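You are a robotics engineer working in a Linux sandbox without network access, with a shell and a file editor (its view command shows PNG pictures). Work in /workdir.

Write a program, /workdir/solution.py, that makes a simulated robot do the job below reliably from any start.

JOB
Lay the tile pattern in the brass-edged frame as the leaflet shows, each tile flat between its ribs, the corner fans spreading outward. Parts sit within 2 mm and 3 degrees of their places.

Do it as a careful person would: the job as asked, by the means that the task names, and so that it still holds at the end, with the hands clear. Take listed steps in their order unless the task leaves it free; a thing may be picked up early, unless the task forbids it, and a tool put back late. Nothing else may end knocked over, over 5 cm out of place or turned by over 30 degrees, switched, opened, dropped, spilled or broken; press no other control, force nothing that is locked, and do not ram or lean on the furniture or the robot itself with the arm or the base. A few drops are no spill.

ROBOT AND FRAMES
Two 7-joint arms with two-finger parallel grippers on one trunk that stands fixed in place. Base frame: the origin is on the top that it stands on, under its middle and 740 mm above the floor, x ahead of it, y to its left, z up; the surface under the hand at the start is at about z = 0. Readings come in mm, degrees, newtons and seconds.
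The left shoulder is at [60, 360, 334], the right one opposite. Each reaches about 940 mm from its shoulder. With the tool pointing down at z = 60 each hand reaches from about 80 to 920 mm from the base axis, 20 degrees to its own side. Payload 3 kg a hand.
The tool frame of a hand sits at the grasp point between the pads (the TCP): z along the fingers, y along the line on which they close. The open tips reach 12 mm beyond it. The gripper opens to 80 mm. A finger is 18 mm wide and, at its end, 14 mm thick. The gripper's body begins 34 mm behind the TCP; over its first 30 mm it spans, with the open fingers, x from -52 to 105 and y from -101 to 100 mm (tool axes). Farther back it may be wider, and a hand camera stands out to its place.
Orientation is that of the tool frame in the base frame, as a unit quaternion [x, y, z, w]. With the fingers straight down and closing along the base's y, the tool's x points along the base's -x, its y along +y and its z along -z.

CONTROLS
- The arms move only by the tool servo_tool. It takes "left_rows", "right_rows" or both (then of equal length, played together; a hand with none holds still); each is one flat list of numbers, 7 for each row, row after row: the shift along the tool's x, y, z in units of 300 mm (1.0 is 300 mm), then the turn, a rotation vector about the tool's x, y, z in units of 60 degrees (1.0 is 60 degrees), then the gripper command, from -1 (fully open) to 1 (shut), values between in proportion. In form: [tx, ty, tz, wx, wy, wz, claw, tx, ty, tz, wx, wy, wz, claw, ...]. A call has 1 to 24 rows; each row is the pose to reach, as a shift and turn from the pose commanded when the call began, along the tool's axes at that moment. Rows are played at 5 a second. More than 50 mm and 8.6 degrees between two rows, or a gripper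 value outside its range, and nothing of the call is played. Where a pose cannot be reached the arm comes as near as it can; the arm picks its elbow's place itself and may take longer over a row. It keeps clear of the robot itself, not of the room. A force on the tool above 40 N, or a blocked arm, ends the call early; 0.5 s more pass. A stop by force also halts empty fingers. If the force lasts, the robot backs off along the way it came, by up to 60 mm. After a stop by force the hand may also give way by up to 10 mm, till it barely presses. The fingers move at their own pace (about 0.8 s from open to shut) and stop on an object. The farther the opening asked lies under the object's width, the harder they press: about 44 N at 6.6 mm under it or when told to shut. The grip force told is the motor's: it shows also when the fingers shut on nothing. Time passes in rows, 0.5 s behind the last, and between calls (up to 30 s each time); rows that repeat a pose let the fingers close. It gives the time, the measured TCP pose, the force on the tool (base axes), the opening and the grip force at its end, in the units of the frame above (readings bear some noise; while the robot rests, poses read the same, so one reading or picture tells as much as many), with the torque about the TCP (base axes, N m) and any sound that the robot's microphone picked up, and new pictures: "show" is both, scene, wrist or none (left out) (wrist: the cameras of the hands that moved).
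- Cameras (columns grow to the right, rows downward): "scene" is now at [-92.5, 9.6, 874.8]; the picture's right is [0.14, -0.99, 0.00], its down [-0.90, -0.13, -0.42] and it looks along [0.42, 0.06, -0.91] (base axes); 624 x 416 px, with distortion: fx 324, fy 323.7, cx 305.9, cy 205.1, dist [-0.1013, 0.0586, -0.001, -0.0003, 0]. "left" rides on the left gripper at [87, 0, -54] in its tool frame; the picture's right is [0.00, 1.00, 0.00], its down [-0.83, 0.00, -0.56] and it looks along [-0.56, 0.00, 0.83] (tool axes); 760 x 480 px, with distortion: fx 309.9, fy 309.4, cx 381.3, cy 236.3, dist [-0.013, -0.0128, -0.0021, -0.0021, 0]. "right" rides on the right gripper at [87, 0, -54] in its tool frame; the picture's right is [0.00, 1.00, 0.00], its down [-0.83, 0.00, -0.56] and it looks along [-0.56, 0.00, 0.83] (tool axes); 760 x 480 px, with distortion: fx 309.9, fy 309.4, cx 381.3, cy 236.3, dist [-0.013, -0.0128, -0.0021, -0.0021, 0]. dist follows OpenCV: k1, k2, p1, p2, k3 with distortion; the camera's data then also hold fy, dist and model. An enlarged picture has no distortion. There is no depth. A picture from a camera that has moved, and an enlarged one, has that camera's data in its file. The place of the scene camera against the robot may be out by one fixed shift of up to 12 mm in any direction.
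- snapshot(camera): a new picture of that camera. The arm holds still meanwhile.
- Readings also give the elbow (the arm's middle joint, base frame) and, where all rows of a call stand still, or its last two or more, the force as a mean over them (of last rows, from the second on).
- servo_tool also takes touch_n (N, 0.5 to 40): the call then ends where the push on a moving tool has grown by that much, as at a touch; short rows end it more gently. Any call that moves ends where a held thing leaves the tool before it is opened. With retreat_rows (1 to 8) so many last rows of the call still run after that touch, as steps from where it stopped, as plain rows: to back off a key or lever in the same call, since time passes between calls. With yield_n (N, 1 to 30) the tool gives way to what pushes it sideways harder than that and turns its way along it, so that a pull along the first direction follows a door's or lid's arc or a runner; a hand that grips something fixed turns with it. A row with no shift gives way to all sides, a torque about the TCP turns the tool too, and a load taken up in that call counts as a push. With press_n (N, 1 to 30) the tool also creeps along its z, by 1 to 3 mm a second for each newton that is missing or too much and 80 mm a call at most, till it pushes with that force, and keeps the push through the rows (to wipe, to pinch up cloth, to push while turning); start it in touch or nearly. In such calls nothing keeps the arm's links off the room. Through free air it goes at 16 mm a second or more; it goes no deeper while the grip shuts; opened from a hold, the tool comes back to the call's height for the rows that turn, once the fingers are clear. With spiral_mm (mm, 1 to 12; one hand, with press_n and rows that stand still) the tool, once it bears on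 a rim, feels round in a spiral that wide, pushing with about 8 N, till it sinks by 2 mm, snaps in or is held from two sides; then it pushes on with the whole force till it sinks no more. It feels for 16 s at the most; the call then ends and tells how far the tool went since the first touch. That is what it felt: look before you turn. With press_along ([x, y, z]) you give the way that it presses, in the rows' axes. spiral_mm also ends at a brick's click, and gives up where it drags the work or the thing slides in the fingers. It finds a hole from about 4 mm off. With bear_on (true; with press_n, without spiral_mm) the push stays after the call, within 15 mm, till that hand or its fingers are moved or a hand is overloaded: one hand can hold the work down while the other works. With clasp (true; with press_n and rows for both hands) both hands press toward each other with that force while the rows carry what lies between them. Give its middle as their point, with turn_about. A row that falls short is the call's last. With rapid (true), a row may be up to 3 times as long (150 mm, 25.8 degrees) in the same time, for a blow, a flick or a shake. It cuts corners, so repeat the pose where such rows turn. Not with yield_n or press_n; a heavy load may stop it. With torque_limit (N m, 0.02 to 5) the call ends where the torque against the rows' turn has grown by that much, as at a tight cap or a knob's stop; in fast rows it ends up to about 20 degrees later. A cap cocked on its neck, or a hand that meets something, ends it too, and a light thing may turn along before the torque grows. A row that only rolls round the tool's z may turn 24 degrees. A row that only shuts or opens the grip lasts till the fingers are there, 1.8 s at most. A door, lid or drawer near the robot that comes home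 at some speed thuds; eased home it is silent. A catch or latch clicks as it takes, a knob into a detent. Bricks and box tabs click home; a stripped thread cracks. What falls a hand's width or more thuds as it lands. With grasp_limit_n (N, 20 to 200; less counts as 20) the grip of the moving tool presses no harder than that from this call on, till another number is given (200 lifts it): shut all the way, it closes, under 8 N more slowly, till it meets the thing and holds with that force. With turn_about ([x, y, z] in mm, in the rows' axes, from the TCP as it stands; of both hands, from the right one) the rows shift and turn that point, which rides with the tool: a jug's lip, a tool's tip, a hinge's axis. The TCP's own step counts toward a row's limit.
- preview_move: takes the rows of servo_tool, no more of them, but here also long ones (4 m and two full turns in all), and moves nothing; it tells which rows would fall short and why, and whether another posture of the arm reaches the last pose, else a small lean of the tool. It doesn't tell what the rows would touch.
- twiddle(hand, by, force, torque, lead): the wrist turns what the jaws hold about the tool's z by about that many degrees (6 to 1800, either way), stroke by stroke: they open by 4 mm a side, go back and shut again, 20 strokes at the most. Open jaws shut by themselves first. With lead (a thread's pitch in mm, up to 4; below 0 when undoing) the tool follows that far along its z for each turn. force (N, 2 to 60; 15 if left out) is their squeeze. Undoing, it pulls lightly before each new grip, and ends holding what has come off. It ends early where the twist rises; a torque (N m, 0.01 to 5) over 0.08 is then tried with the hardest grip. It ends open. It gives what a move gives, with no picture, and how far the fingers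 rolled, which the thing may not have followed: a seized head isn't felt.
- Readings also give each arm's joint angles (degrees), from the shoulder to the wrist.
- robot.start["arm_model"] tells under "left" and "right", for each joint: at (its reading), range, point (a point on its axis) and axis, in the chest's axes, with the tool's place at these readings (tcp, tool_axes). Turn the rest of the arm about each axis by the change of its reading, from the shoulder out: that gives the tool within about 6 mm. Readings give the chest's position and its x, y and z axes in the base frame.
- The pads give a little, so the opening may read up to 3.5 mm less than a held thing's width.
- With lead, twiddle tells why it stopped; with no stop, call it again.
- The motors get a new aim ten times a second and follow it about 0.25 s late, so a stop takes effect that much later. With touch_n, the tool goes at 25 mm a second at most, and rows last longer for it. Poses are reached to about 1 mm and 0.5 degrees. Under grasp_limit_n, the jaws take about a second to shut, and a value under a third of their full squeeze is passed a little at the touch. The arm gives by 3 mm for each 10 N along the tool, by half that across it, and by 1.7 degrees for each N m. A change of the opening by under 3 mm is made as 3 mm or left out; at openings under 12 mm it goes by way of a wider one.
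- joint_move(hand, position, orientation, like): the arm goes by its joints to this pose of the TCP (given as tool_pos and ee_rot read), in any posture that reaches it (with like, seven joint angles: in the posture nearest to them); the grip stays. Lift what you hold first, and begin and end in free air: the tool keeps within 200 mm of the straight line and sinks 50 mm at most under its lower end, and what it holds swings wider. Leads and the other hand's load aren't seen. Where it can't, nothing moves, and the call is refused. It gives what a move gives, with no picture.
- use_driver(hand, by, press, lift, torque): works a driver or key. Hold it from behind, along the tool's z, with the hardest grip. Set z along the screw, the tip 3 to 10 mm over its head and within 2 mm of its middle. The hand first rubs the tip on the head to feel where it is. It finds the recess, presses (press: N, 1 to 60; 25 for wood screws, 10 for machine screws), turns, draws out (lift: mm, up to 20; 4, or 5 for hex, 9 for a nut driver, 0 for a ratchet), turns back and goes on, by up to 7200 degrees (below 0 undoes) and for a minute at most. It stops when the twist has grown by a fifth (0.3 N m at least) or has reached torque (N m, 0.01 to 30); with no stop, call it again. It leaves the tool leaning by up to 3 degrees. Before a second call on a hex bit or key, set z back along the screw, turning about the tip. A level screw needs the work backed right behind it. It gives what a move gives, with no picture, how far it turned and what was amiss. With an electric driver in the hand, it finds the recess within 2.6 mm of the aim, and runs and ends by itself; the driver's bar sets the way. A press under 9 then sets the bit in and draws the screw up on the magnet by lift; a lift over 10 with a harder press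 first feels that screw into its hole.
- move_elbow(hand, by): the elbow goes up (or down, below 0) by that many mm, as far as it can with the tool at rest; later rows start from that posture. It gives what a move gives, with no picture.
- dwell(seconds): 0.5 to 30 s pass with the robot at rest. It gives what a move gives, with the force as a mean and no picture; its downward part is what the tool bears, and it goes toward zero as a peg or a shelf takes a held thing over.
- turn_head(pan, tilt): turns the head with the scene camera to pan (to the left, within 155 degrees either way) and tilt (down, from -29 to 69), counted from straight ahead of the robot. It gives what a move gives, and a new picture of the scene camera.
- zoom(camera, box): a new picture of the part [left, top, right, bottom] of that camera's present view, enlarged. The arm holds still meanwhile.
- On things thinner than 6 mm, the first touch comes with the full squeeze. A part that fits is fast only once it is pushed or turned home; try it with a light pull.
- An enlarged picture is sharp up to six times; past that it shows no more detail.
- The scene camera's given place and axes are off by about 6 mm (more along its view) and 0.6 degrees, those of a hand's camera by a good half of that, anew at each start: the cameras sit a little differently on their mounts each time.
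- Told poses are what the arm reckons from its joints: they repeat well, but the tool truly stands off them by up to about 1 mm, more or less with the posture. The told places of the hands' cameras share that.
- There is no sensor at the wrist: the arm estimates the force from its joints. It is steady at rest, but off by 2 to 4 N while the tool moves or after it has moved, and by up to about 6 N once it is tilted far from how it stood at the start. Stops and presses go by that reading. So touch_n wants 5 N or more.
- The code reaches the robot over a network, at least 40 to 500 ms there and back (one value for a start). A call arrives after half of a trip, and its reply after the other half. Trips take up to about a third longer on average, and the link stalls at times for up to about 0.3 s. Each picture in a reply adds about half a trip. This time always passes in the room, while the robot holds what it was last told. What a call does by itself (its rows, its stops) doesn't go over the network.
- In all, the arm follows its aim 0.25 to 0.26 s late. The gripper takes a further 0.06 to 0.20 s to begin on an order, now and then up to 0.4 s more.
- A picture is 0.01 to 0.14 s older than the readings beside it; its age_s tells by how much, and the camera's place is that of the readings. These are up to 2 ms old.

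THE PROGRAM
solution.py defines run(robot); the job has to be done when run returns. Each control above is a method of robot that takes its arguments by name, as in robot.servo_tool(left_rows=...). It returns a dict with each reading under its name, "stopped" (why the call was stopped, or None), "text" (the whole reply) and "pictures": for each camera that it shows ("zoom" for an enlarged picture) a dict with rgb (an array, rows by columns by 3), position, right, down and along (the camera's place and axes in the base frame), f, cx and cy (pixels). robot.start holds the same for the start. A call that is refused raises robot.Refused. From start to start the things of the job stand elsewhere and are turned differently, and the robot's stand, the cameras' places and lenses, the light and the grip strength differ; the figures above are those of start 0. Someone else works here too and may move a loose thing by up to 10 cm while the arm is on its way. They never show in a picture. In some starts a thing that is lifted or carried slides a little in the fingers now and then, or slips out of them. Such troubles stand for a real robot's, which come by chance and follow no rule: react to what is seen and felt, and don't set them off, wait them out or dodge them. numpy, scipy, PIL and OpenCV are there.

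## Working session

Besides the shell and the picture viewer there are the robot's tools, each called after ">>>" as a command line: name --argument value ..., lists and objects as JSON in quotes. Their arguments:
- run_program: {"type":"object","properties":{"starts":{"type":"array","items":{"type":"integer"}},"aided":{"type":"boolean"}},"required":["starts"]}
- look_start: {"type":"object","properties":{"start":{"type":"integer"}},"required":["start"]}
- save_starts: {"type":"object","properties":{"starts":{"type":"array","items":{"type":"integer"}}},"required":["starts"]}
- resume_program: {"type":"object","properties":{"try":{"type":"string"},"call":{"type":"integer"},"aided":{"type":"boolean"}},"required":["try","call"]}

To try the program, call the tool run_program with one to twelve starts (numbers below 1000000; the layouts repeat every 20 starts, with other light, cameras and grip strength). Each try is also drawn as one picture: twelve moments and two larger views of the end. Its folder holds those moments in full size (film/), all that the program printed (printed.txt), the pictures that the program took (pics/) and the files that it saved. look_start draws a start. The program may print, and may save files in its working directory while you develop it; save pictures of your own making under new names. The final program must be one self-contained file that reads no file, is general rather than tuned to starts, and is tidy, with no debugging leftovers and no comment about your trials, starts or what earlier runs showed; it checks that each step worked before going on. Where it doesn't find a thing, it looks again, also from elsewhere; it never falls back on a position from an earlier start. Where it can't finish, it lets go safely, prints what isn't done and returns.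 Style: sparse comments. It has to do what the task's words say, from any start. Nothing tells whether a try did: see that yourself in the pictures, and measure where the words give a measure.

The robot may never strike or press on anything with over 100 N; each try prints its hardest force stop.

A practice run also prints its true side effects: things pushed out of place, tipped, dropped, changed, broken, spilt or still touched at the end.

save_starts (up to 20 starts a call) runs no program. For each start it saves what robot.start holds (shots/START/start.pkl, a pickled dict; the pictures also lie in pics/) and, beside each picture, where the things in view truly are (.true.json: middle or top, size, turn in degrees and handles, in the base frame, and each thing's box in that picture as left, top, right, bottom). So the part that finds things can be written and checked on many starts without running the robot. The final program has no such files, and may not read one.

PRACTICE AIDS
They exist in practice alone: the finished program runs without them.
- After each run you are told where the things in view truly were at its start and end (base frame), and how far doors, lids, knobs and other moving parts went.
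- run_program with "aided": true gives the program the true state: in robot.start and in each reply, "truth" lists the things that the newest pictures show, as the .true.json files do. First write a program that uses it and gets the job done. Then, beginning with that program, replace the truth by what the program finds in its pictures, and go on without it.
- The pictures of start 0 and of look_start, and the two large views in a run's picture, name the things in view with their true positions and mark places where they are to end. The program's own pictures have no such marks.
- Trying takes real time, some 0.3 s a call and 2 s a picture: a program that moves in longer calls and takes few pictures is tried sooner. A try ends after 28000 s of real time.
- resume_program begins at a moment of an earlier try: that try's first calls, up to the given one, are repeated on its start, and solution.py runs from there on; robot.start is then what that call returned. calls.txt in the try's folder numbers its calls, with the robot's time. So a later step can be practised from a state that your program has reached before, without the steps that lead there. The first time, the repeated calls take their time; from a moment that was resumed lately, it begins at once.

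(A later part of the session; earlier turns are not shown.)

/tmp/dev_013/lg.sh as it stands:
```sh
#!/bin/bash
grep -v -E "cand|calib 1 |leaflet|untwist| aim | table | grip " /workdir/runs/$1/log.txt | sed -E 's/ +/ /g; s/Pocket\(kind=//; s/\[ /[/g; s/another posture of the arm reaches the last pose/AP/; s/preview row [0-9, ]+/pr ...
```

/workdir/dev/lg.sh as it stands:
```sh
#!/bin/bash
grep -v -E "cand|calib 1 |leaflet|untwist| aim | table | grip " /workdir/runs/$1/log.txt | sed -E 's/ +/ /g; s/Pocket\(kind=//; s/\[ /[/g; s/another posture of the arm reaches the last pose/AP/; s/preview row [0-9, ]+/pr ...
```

```bash
cd /workdir; cat > dev/pv.sh <<'E'
#!/bin/bash
/workdir/dev/lg.sh $1 400 | sed -E 's/the arm would meet //; s/no clear posture reaches the last pose from here/NO/; s/it does with the tool turned by//; s/degrees about.*//; s/ degrees//; s/short by //; s/ \(1 is at the shoulder\)//' | cut -c1-${2:-100}
E
chmod +x dev/pv.sh; dev/pv.sh 017_start1 | awk '/press/{n++} n>=2' | sed -n 1,60p | paste - -; for s in 10 12 13 16 18; do echo == $s; dev/pv.sh 017_start$s 130 | grep -E "RELAY|DRAG|INPLACE|unwind.* [2-9][0-9]$|REFUSED|STOP|SOUND|press [1-9]" ; done
```

```text
152 press 0.1	154 preview(row 5: the robot's body; 20.0 mm and 0.0; NO;  [-7.0, 11.0, 8.0] 
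155 preview(row 8: the robot's body; 20.0 mm and 0.0; NO;  [-7.0, 11.0, 8.0] 	156 preview(row 9: the robot's body; 20.0 mm and 0.0; NO;  [-7.0, 11.0, 8.0] 
157 preview(row 6: the robot's body; 25.0 mm and 0.0; NO;  [-7.0, 13.0, 0.0] 	158 preview(row 8: the robot's body; 25.0 mm and 0.0; NO;  [-7.0, 13.0, 0.0] 
159 preview(row 10: the robot's body; 25.0 mm and 0.0; NO;  [-7.0, 13.0, 0.0] 	160 preview(row 5: the robot's body; 26.0 mm and 0.0; NO;  [-1.0, 13.0, 8.0] 
161 preview(row 6: the robot's body; 26.0 mm and 0.0; NO;  [-1.0, 13.0, 8.0] 	162 preview(row 9: the robot's body; 26.0 mm and 0.0; NO;  [-1.0, 13.0, 8.0] 
166 preview(row 17: the other arm; 41.0 mm and 7.0; NO)	167 preview(row 19: the other arm; 27.0 mm and 0.0; NO)
168 preview(row 16: the robot's body; 17.0 mm and 0.0; NO;  [8.0, 13.0, 0.0] 	169 preview(row 17: the robot's body; 17.0 mm and 0.0; NO;  [8.0, 13.0, 0.0] 
170 preview(row 19: the robot's body; 17.0 mm and 0.0; NO;  [8.0, 13.0, 0.0] 	171 preview(row 16: the robot's body; 42.0 mm and 0.0; NO;  [16.0, 21.0, -14.0] 
172 preview(row 17: the robot's body; 42.0 mm and 0.0; NO;  [16.0, 21.0, -14.0] 	173 preview(row 18: the robot's body; 42.0 mm and 0.0; NO;  [16.0, 21.0, -14.0] 
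174 preview(row 16: the robot's body; 46.0 mm and 0.0; NO;  [15.0, 26.0, 0.0] 	175 preview(row 16: the robot's body; 46.0 mm and 0.0; NO;  [15.0, 26.0, 0.0] 
176 preview(row 21: the robot's body; 46.0 mm and 0.0; NO;  [15.0, 26.0, 0.0] 	176 RETRY no way to take a green tile
177 preview(row 15: the other arm; 20.0 mm and 3.0; NO;  [8.0, 29.0, 0.0] 	178 preview(row 16: the other arm; 28.0 mm and 0.0; NO;  [8.0, 29.0, 0.0] 
179 preview(row 16: the other arm; 43.0 mm and 5.0; NO)	180 preview(row 18: the other arm; 49.0 mm and 14.0; NO)
181 preview(row 15: the other arm; 29.0 mm and 8.0; NO)	182 preview(row 16: the other arm; 31.0 mm and 12.0; NO)
183 preview(row 15: the other arm; 19.0 mm and 7.0; NO;  [26.0, 15.0, 0.0] 	184 preview(row 18: the other arm; 36.0 mm and 7.0; NO;  [26.0, 15.0, 0.0] 
185 preview(row 14: the other arm; 53.0 mm and 3.0; NO)	186 preview(row 14: the other arm; 24.0 mm and 4.0; NO)
187 preview(row 16: the other arm; 25.0 mm and 0.0; NO)	188 preview(row 14: the other arm; 27.0 mm and 3.0; NO)
189 preview(row 15: the other arm; 10.0 mm and 1.0; NO)	190 preview(row 16: the other arm; 36.0 mm and 0.0; NO)
191 preview(row 14: the other arm; 35.0 mm and 8.0; NO)	192 preview(row 15: the other arm; 12.0 mm and 3.0; NO)
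193 preview(row 16: the other arm; 59.0 mm and 15.0; NO)	194 preview(row 17: the other arm; 66.0 mm and 6.0; NO;  [26.0, 15.0, 0.0] 
195 preview(row 18: the other arm; 37.0 mm and 5.0; NO;  [26.0, 15.0, 0.0] 	196 preview(row 19: the other arm; 9.0 mm and 0.0; NO;  [26.0, 15.0, 0.0] 
204 preview(row 4: the robot's body; 20.0 mm and 0.0; NO;  [-7.0, 11.0, 8.0] 	205 preview(row 6: the robot's body; 20.0 mm and 0.0; NO;  [-7.0, 11.0, 8.0] 
206 preview(row 7: the robot's body; 20.0 mm and 0.0; NO;  [-7.0, 11.0, 8.0] 	207 preview(row 4: the robot's body; 25.0 mm and 0.0; NO;  [-7.0, 13.0, 0.0] 
208 preview(row 6: the robot's body; 25.0 mm and 0.0; NO;  [-7.0, 13.0, 0.0] 	209 preview(row 7: the robot's body; 25.0 mm and 0.0; NO;  [-7.0, 13.0, 0.0] 
210 preview(row 4: the robot's body; 26.0 mm and 0.0; NO;  [-1.0, 13.0, 8.0] 	211 preview(row 5: the robot's body; 26.0 mm and 0.0; NO;  [-1.0, 13.0, 8.0] 
212 preview(row 8: the robot's body; 26.0 mm and 0.0; NO;  [-1.0, 13.0, 8.0] 	215 preview(row 15: the other arm; 39.0 mm and 6.0; NO)
216 preview(row 16: the other arm; 24.0 mm and 8.0; NO)	217 preview(row 19: the other arm; 50.0 mm and 1.0; NO)
218 preview(row 15: the robot's body; 17.0 mm and 0.0; NO;  [8.0, 13.0, 0.0] 	219 preview(row 17: the robot's body; 17.0 mm and 0.0; NO;  [8.0, 13.0, 0.0] 
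220 preview(row 17: the robot's body; 17.0 mm and 0.0; NO;  [8.0, 13.0, 0.0] 	221 preview(row 16: the robot's body; 42.0 mm and 0.0; NO;  [16.0, 21.0, -14.0] 
222 preview(row 17: the robot's body; 42.0 mm and 0.0; NO;  [16.0, 21.0, -14.0] 	223 preview(row 19: the robot's body; 42.0 mm and 0.0; NO;  [16.0, 21.0, -14.0] 
== 10
106 STOP stopped in row 12 (left hand): the force on the tool passed its limit at 40 N (the readings are from after the stop); the
177 DRAG cream right [287.74 182.83 24.3 120. 0. 0. ] [-63.64 -63.64 0. 0. 0. 0. ]
221 unwind right 0.0 23
326 DRAG cream left [242.47 -289.59 24.3 -180. 0. 0. ] [42.43 42.43 0. 0. 0. 0. ]
459 RELAY border right [247.73 -389.87 18.21 -14.2 40. 0. ] [290. -249.73 18.21 -14.2 40. 0. ] 19.35
503 press 4.4
504 STOP stopped in row 3 (left hand): the force on the tool passed its limit at 40 N (the readings are from after the stop); the 
506 press 2.6
518 RELAY border right [280.91 -483.69 17.64 -26.01 20. -0. ] [315. -274.73 17.64 -26.01 20. -0. ] 13.9
587 press 2.7
593 DRAG border left [355.33 97.92 24.3 0. 0. 0. ] [-22.96 55.43 0. 0. 0. 0. ]
725 RELAY corner left [575.55 194.28 17.64 -122.89 -20. 0. ] [414.58 127.23 17.64 -77.89 -20. 0. ] 33.68
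746 unwind left 0.0 65
784 DRAG corner right [441.92 -224.71 24.3 0. 0. 0. ] [-55.43 -22.96 0. 0. 0. 0. ]
825 DRAG corner right [441.92 -190.38 24.3 0. 0. 0. ] [-63.64 -63.64 0. 0. 0. 0. ]
867 unwind right 0.0 22
== 12
139 RELAY green left [309.12 399.47 17.64 -19.84 20. 0. ] [315. 375.02 17.64 -19.84 20. 0. ] 12.91
180 press 4.2
184 press 4.2
188 press 4.0
204 unwind right 0.0 20
210 DRAG green left [456.84 126.86 38.39 0. 0. 0. ] [-9.35 1.1 0. 0. 0. 0. ]
229 DRAG green left [451.99 128.25 37.57 0. 0. 0. ] [-4.17 -0.16 0. 0. 0. 0. ]
249 INPLACE 'green', x=44, y=-22, yaw=90) left [448.88 128.06 36.3 0. 0. 0. ]
358 RELAY cream left [430.95 198.34 38.85 0.65 -20.29 -0.18] [458. 324.95 23.14 0.59 -20. -0. ] 48.15
420 press 5.0
488 DRAG border right [394.89 15.86 28.41 0. 0. 0. ] [-3.52 -34.82 0. 0. 0. 0. ]
592 unwind right 7.68 80
619 STOP stopped in row 5 (left hand): the held thing left the tool; the commanded pose is now the measured one
765 RELAY corner left [639.68 431.46 16.68 -115.33 -10. 0. ] [590. 425.02 16.68 -70.33 -10. 0. ] 18.89
== 13
345 press 2.9
427 unwind left 0.0 27
438 STOP stopped in row 12 (right hand): the force on the tool passed its limit at 40 N (the readings are from after the stop); th
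492 DRAG border right [486.83 99.42 35.87 0. 0. 0. ] [0.61 0.82 0. 0. 0. 0. ]
512 INPLACE 'border', x=82, y=0, yaw=90) right [487.05 100.25 36.35 0. 0. 0. ]
549 unwind right 0.0 22
710 DRAG corner right [484.77 -14.48 24.3 0. 0. 0. ] [-63.64 -63.64 0. 0. 0. 0. ]
== 16
289 DRAG border left [410.29 118.02 33.51 0. 0. 0. ] [-19.34 5.08 0. 0. 0. 0. ]
309 DRAG border left [391.22 130.81 28.59 0. 0. 0. ] [1.08 34.98 0. 0. 0. 0. ]
459 press 5.0
468 DRAG border left [393.25 148.68 24.3 0. 0. 0. ] [0. 90. 0. 0. 0. 0.]
473 STOP stopped in row 15 (left hand): the force on the tool passed its limit at 40 N (the readings are from after the stop); the
592 RELAY corner right [638.31 -270.01 17.64 120.11 -20. 0. ] [465. -175.18 17.64 75.11 -20. 0. ] 28.66
== 18
172 RELAY green right [442.18 53.51 41.98 97.5 5.41 16.26] [376.05 -125.92 22.18 184.7 10. 0. ] 50.4
296 RELAY cream left [376.48 -4.25 38.98 -4.25 19.58 -0.66] [390. -124.78 23.14 -4.02 20. 0. ] 44.36
503 press 2.8
506 press 2.6
507 STOP stopped in row 17 (right hand): the force on the tool passed its limit at 40 N (the readings are from after the stop); th
540 RELAY border left [304.88 476.48 17.64 -31.46 20. 0. ] [340. 325.22 17.64 -31.46 20. 0. ] 14.25
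557 DRAG border left [339.75 325.69 26.64 -30. 20. 0. ] [63.64 63.64 0. 0. 0. 0. ]
581 STOP stopped in row 13 (left hand): the force on the tool passed its limit at 40 N (the readings are from after the stop); the
596 press 2.8
659 RELAY corner right [320.63 -31.42 37.73 112.06 6.98 -16.7 ] [240. 0.22 20.68 114.14 -10. -0. ] 32.63
750 press 4.3
```

```bash
cd /workdir; ls; ls runs | tail -5; wc -l dev/p*.py dev/hook.py; cat dev/p1_geom.py dev/p3_arm.py
```

```text
dev
pics
runs
shots
solution.py
start0
017_start10
017_start12
017_start13
017_start16
017_start18
  174 dev/p1_geom.py
  392 dev/p2_vision.py
  175 dev/p3_arm.py
  632 dev/p4_job.py
   71 dev/hook.py
 1444 total
"""Lay the tile pattern in the brass-edged frame. Lengths are in mm, angles in degrees.

A pose is (x, y, z, yaw, pitch, roll) or its 4 x 4 matrix. A hand's axes have z up and y along
the closing line; a tile's origin is the middle of its underside, with x along its length.
"""
from collections import namedtuple
from itertools import islice, product

import cv2
import numpy as np
from numpy.linalg import inv, norm
from scipy.ndimage import gaussian_filter, gaussian_filter1d
from scipy.optimize import least_squares
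from scipy.spatial.transform import Rotation

Pocket = namedtuple('Pocket', 'kind x y yaw')
Tile = namedtuple('Tile', 'kind pose')
Box = namedtuple('Box', 'pose half')
Grasp = namedtuple('Grasp', 'cost arm tile pose opening')

# In the leaflet's order. A corner tile's fan spreads toward its own +x, +y.
POCKETS = [
    Pocket('flower', 0, 0, 0),
    Pocket('green', 44, -22, 90), Pocket('green', -44, 22, 90),
    Pocket('cream', 22, 44, 0), Pocket('cream', -22, -44, 0),
    Pocket('border', 82, 0, 90), Pocket('border', -82, 0, 90),
    Pocket('border', 0, 82, 0), Pocket('border', 0, -82, 0),
    Pocket('corner', 82, 82, 0), Pocket('corner', -82, 82, 90),
    Pocket('corner', -82, -82, 180), Pocket('corner', 82, -82, 270),
]
SIZE = {'flower': (40, 40), 'green': (84, 40), 'cream': (84, 40),
        'border': (128, 28), 'corner': (28, 28)}
SYMMETRY = {'flower': 90, 'green': 180, 'cream': 180, 'border': 180, 'corner': 360}
THICK = 12.0
ROUNDING = 0.8
FAN_CENTRE, FAN_RADII = -13.0, (9.0, 14.8, 22.7)
BED, BRASS = 12.0, 18.0
FRAME_HALF = 118.0
BRASS_EDGES = np.array([(97.3, 12.0), (98.3, 18.0), (100.4, 18.0), (100.4, 10.5)])
CARD_WIDTH, CARD_LENGTH, CARD_LEAN, CARD_FOOT = 420.0, 302.0, 28.7, 193.0
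CARD_EDGE = np.array([0.7, 0, 5.2])
TIP = 12.3
BITE = 9.0
HOVER = 62.0
RUBBING = [(1, 0), (1, 1), (-1, 1), (-1, -1), (1, -1), (1, 0), (0, 0)]
TOOL_AXES = np.diag([-1.0, 1.0, -1.0])
RANDOM = np.random.default_rng(0)


class Retry(Exception):
    """A step failed, but the job can go on."""


class Stuck(Exception):
    """The job cannot be finished."""


# Geometry

def matrix(q):
    q = np.asarray(q, float)
    turn = Rotation.from_euler('ZYX', q[..., 3:].reshape(-1, 3), degrees=True).as_matrix()
    pose = np.zeros(q.shape[:-1] + (4, 4))
    pose[..., :3, :3] = turn.reshape(q.shape[:-1] + (3, 3))
    pose[..., :3, 3] = q[..., :3]
    pose[..., 3, 3] = 1
    return pose


def six(x=0.0, y=0.0, z=0.0, yaw=0.0, pitch=0.0, roll=0.0):
    return np.array([x, y, z, yaw, pitch, roll], float)


def at(*args, **kwargs):
    return matrix(six(*args, **kwargs))


def wrap(angle):
    return (angle + 180) % 360 - 180


def values(pose, near_yaw=0.0):
    q = np.r_[pose[:3, 3], Rotation.from_matrix(pose[:3, :3]).as_euler('ZYX', degrees=True)]
    q[3] = near_yaw + wrap(q[3] - near_yaw)
    return q


def placed(pose, points):
    return np.asarray(points, float) @ pose[:3, :3].T + pose[:3, 3]


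def unit(v):
    return v / np.maximum(norm(v, axis=-1, keepdims=True), 1e-9)


def ramp(v, zero, one):
    return np.clip((v - zero) / (one - zero), 0, 1)


def block(xs, ys, zs):
    return np.array(list(product(xs, ys, zs)), float)


def between(stops, step, turn):
    """Poses along the straight pieces through the stops, without the first stop."""
    path = []
    for a, b in zip(stops, stops[1:]):
        count = max(1, int(np.ceil(max(norm((b - a)[:3]) / step, norm((b - a)[3:]) / turn))))
        path += list(np.linspace(a, b, count + 1)[1:])


def tile_points(tile):
    length, width = SIZE[tile.kind]
    return placed(tile.pose, block((-length / 2, length / 2), (-width / 2, width / 2), (0, THICK)))


def is_flat(tile):
    """Whether a tile lies on the bare table."""
    return abs(tile_points(tile)[::2, 2]).max() < 3


def flattened(tile):
    x, y, _, yaw = values(tile.pose)[:4]
    return Tile(tile.kind, at(x, y, 0, yaw))


def centred(tile):
    """A tile given in a hand's axes, put square and midway between the pads."""
    turn = 90 * round(values(tile.pose)[3] / 90)
    x, _, z, _, pitch, _ = values(tile.pose @ at(yaw=-turn))
    return Tile(tile.kind, at(x, 0, z, 0, pitch) @ at(yaw=turn))


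def tile_box(tile):
    return Box(tile.pose @ at(z=THICK / 2), np.r_[SIZE[tile.kind], THICK] / 2)


def finger_hulls(gap, tip=TIP):
    hulls = []
    for side in (-1, 1):
        inner = side * gap / 2
        hulls.append(np.vstack([block((-9, 9), (inner, inner + side * 14), (-tip,)),
                                block((-9, 9), (inner, inner + side * 15.5), (10,))]))
        hulls.append(np.vstack([block((-10, 10), (inner + side * 3, inner + side * 17), (8,)),
                                block((-12, 12), (inner + side * 8, inner + side * 33), (36,))]))
    return hulls


HAND_HULLS = [
    np.vstack([block((-24, 24), (-95, 95), (34,)), block((-24, 24), (-101, 101), (45, 112))]),
    block((24, 52), (-17, 17), (41, 80)),
    block((-112, -24), (-30, 30), (41, 84)),
    np.array([(55 * np.cos(a), 55 * np.sin(a), z)
              for a in np.arange(12) * np.pi / 6 for z in (108, 290)]),
    block((0, 66), (-66, 66), (110, 146)),
]


def clearance(poses, hulls, boxes):
    """For each pose the least distance, by separating axes, from its hulls to the boxes."""
    local = inv(poses.reshape(-1, 4, 4))[:, None] @ np.array([b.pose for b in boxes])
    axes = local[..., :3, :3].swapaxes(-1, -2)
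    own = np.broadcast_to(np.eye(3), axes.shape)
    crossed = np.cross(own[..., None, :], axes[..., None, :, :]).reshape(axes.shape[:2] + (9, 3))
    ways = unit(np.concatenate([own, axes, crossed], 2) + (0, 0, 1e-6))
    middle = (ways * local[..., None, :3, 3]).sum(-1)
    extent = (abs(ways @ local[..., :3, :3]) * np.array([b.half for b in boxes])[:, None]).sum(-1)
    least = np.inf
    for hull in hulls:
        spans = ways @ hull.T - middle[..., None]
        least = np.minimum(least, (np.maximum(spans.min(-1), -spans.max(-1)) - extent).max(-1).min(-1))
    return least


# Arms

def zoom_box(view, points):
    """A box of the picture's shape around the points, within the picture."""
    size = np.array(view.rgb.shape[1::-1], float)
    pixels = np.clip(view.project(points), 0, size)
    low, high = pixels.min(0), pixels.max(0)
    half = size / 2 * np.clip(((high - low) / size).max(), 0.2, 1)
    middle = np.clip((low + high) / 2, half, size - half)
    return [int(round(v)) for v in np.r_[middle - half, middle + half]]


def tip_depth(pitch):
    """How far the lowest corner of a fingertip lies under the grasp point."""
    return TIP * np.cos(np.radians(pitch)) + 9 * abs(np.sin(np.radians(pitch)))


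def backed_off(q, distance):
    return q + np.r_[distance * matrix(q)[:3, 2], 0, 0, 0]


class Arm:
    def __init__(self, robot, name):
        self.robot, self.name, self.side = robot, name, 1 if name == 'left' else -1
        self.model = {key: np.array(value) for key, value in robot.start['arm_model'][name].items()}
        self.chest = at(*robot.start['chest position'])
        self.shoulder = placed(self.chest, self.model['point'][1])
        self.parking = six(200, 700 * self.side, 300, 70 * self.side)
        self.read(robot.start)
        self.aim, self.opening = self.pose.copy(), 80.0
        self.lens = View(robot.start['pictures'][name], np.eye(4))
        self.camera = inv(matrix(self.pose)) @ self.lens.told
        self.mount, self.frame = six(), None
        self.held, self.parked_joints = None, None

    def read(self, reply):
        pose = at(*reply[self.name + '_tool_pos'])
        pose[:3, :3] = Rotation.from_quat(reply[self.name + '_ee_rot']).as_matrix() @ TOOL_AXES
        self.joints = np.array(reply[self.name + '_joint angles'])
        self.pose = values(pose, self.bearing(pose[:3, 3]) + self.side * self.joints[6])
        self.gap = reply[self.name + '_finger_gap']

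    def bearing(self, points):
        away = points - self.shoulder
        return np.degrees(np.arctan2(away[..., 1], away[..., 0]))

    def slack(self, path):
        """Rough margin of the elbow (mm) and of the wrist's roll (degrees) along a path."""
        path = np.atleast_2d(path)
        up = matrix(path)[:, :3, 2]
        flange = path[:, :3] + 210 * up - self.shoulder
        wrist = flange - 88 * unit(flange - up * (flange * up).sum(1, keepdims=True))
        span = norm(wrist, axis=1)
        roll = self.side * (path[:, 3] - self.bearing(flange + self.shoulder))
        least, most = self.model['range'][6]
        return np.min([span - 216, 708 - span, roll - least - 4, most - 4 - roll])

    def hand_poses(self, postures):
        """Where rows of joint angles put the hand."""
        poses = at(*self.model['tcp'])
        poses[:3, :3] = Rotation.from_matrix(self.model['tool_axes'].T @ TOOL_AXES).as_matrix()
        turns = (postures - self.model['at']).T
        for turn, axis, point in zip(turns[::-1], self.model['axis'][::-1], self.model['point'][::-1]):
            step = np.tile(at(*point), (len(turn), 1, 1))
            step[:, :3, :3] = Rotation.from_rotvec(np.outer(turn, axis), degrees=True).as_matrix()
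            poses = step @ at(*-point) @ poses
        return self.chest @ poses

    def hulls(self):
        return HAND_HULLS + finger_hulls(50) + ([tile_points(self.held)] if self.held else [])

    def rows(self, path):
        steps = inv(matrix(self.aim)) @ matrix(path)
        turns = Rotation.from_matrix(steps[:, :3, :3]).as_rotvec(degrees=True)
        for k in range(1, len(turns)):
            if norm(turns[k] - turns[k - 1]) > 180:
                turns[k] -= 360 * unit(turns[k])
        claw = np.full((len(path), 1), 1 - self.opening / 40)
        rows = np.hstack([steps[:, :3, 3] @ TOOL_AXES / 300, turns @ TOOL_AXES / 60, claw])
        return {self.name + '_rows': rows.ravel().tolist()}

    def reaches(self, stops):
        """Whether the robot expects to get through these poses from where the hand is."""
        for step in (80, 130, 200, 400, 1000):
            path = between([self.aim, *stops], step, 20 + step / 10)
            if len(path) <= 24:
                break
        reply = self.robot.preview_move(**self.rows(path[:24]))
        return not any('fall short' in key for key in reply)

    def play(self, path, **options):
        """Run the poses as rows; returns why the move ended early, if it did."""
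        for first in range(0, len(path), 20):
            part = path[first:first + 20]
            rows = self.rows(np.vstack([between([self.aim, part[0]], 45, 7.5), part[1:], part[-1]]))
            reply = self.robot.servo_tool(**rows, show='none', **options)
            self.read(reply)
            lag = part[-1] - self.pose
            if reply['stopped'] or abs(lag).max() > 6:
                self.aim = self.pose.copy()
                return reply['stopped'] or 'the arm fell short'
            self.aim = self.pose + np.clip(lag, -0.6, 0.6)
        return None

    def go(self, *stops, **options):
        stopped = self.play(between([self.aim, *stops], 25 if self.held else 42, 7), **options)
        if stopped:
            raise Retry(f'the {self.name} arm stopped: {stopped}')

    def settle(self, goal, within):
        """Go warily to a pose and trim away what the joints' friction leaves."""
        self.go(goal, touch_n=15)
        for _ in range(4):
            error = goal - self.pose
            if (abs(error) < within).all():
                break
            self.go(self.aim + 0.7 * error)

    def take_postures(self, postures):
        """Go through rows of joint angles, as far as the robot agrees to."""
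        for joints, pose in zip(postures, self.hand_poses(postures)):
            turn = Rotation.from_matrix(pose[:3, :3] @ TOOL_AXES).as_quat()
            try:
                self.read(self.robot.joint_move(hand=self.name, position=pose[:3, 3].tolist(),
                                                orientation=turn.tolist(), like=joints.tolist()))
            except self.robot.Refused as e:
                note('REFUSED', e)
                return
            self.aim = self.pose.copy()
            note('posture', self.name, np.round(joints), np.round(self.joints - joints), self.pose - values(pose, self.pose[3]))
            if abs(self.joints - joints).max() > 25:
                return

    def feel(self, goal, expected_z, force=6.0):
        """Move toward the goal until something is touched; returns the height of the touch."""
        for _ in range(3):
            start = self.aim
            share = np.clip((start[2] - expected_z - 3) / (start[2] - goal[2]), 0, 1)
            near = start + share * (goal - start)
            path = np.vstack([between([start, near], 3.5, 5), between([near, goal], 0.8, 5)])
            before = self.pose[2]
            stopped = self.play(path, touch_n=force)
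            if not stopped:
                return None
            if self.pose[2] < expected_z + 1 or before - self.pose[2] < 0.7:
                break
        return self.pose[2]

    def rub(self, stops, force):
        """Slide the fingertips through the stops while they press down."""
        down = -matrix(self.aim)[2, :3] @ TOOL_AXES
        self.play(between([self.aim, *stops], 2.5, 2), press_n=force, press_along=down.tolist())

    def rise(self, height):
        if self.pose[2] < height:
            self.go(backed_off(self.aim, height - self.pose[2]))

    def grip(self, opening):
        self.opening = opening
        self.play(np.tile(self.aim, (3, 1)))

    def look(self, points=None):
        """A view from the hand's camera, enlarged around the points if any are given."""
        hand, mount = matrix(self.pose), matrix(self.mount)
        if points is None:
            picture = self.robot.snapshot(camera=self.name)['pictures'][self.name]
        else:
            self.lens.pose = hand @ self.camera @ mount
            picture = self.robot.zoom(camera=self.name, box=zoom_box(self.lens, points))['pictures']['zoom']
        spare = 0.3 if self.frame is not None else 5
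        hulls = [placed(hand, hull + spare * np.sign(hull - hull.mean(0)))
                 for hull in finger_hulls(self.gap, 9.3)]
        return View(picture, mount, hulls + [placed(hand, block((-38, 0), (-65, 65), (34,)))])
```

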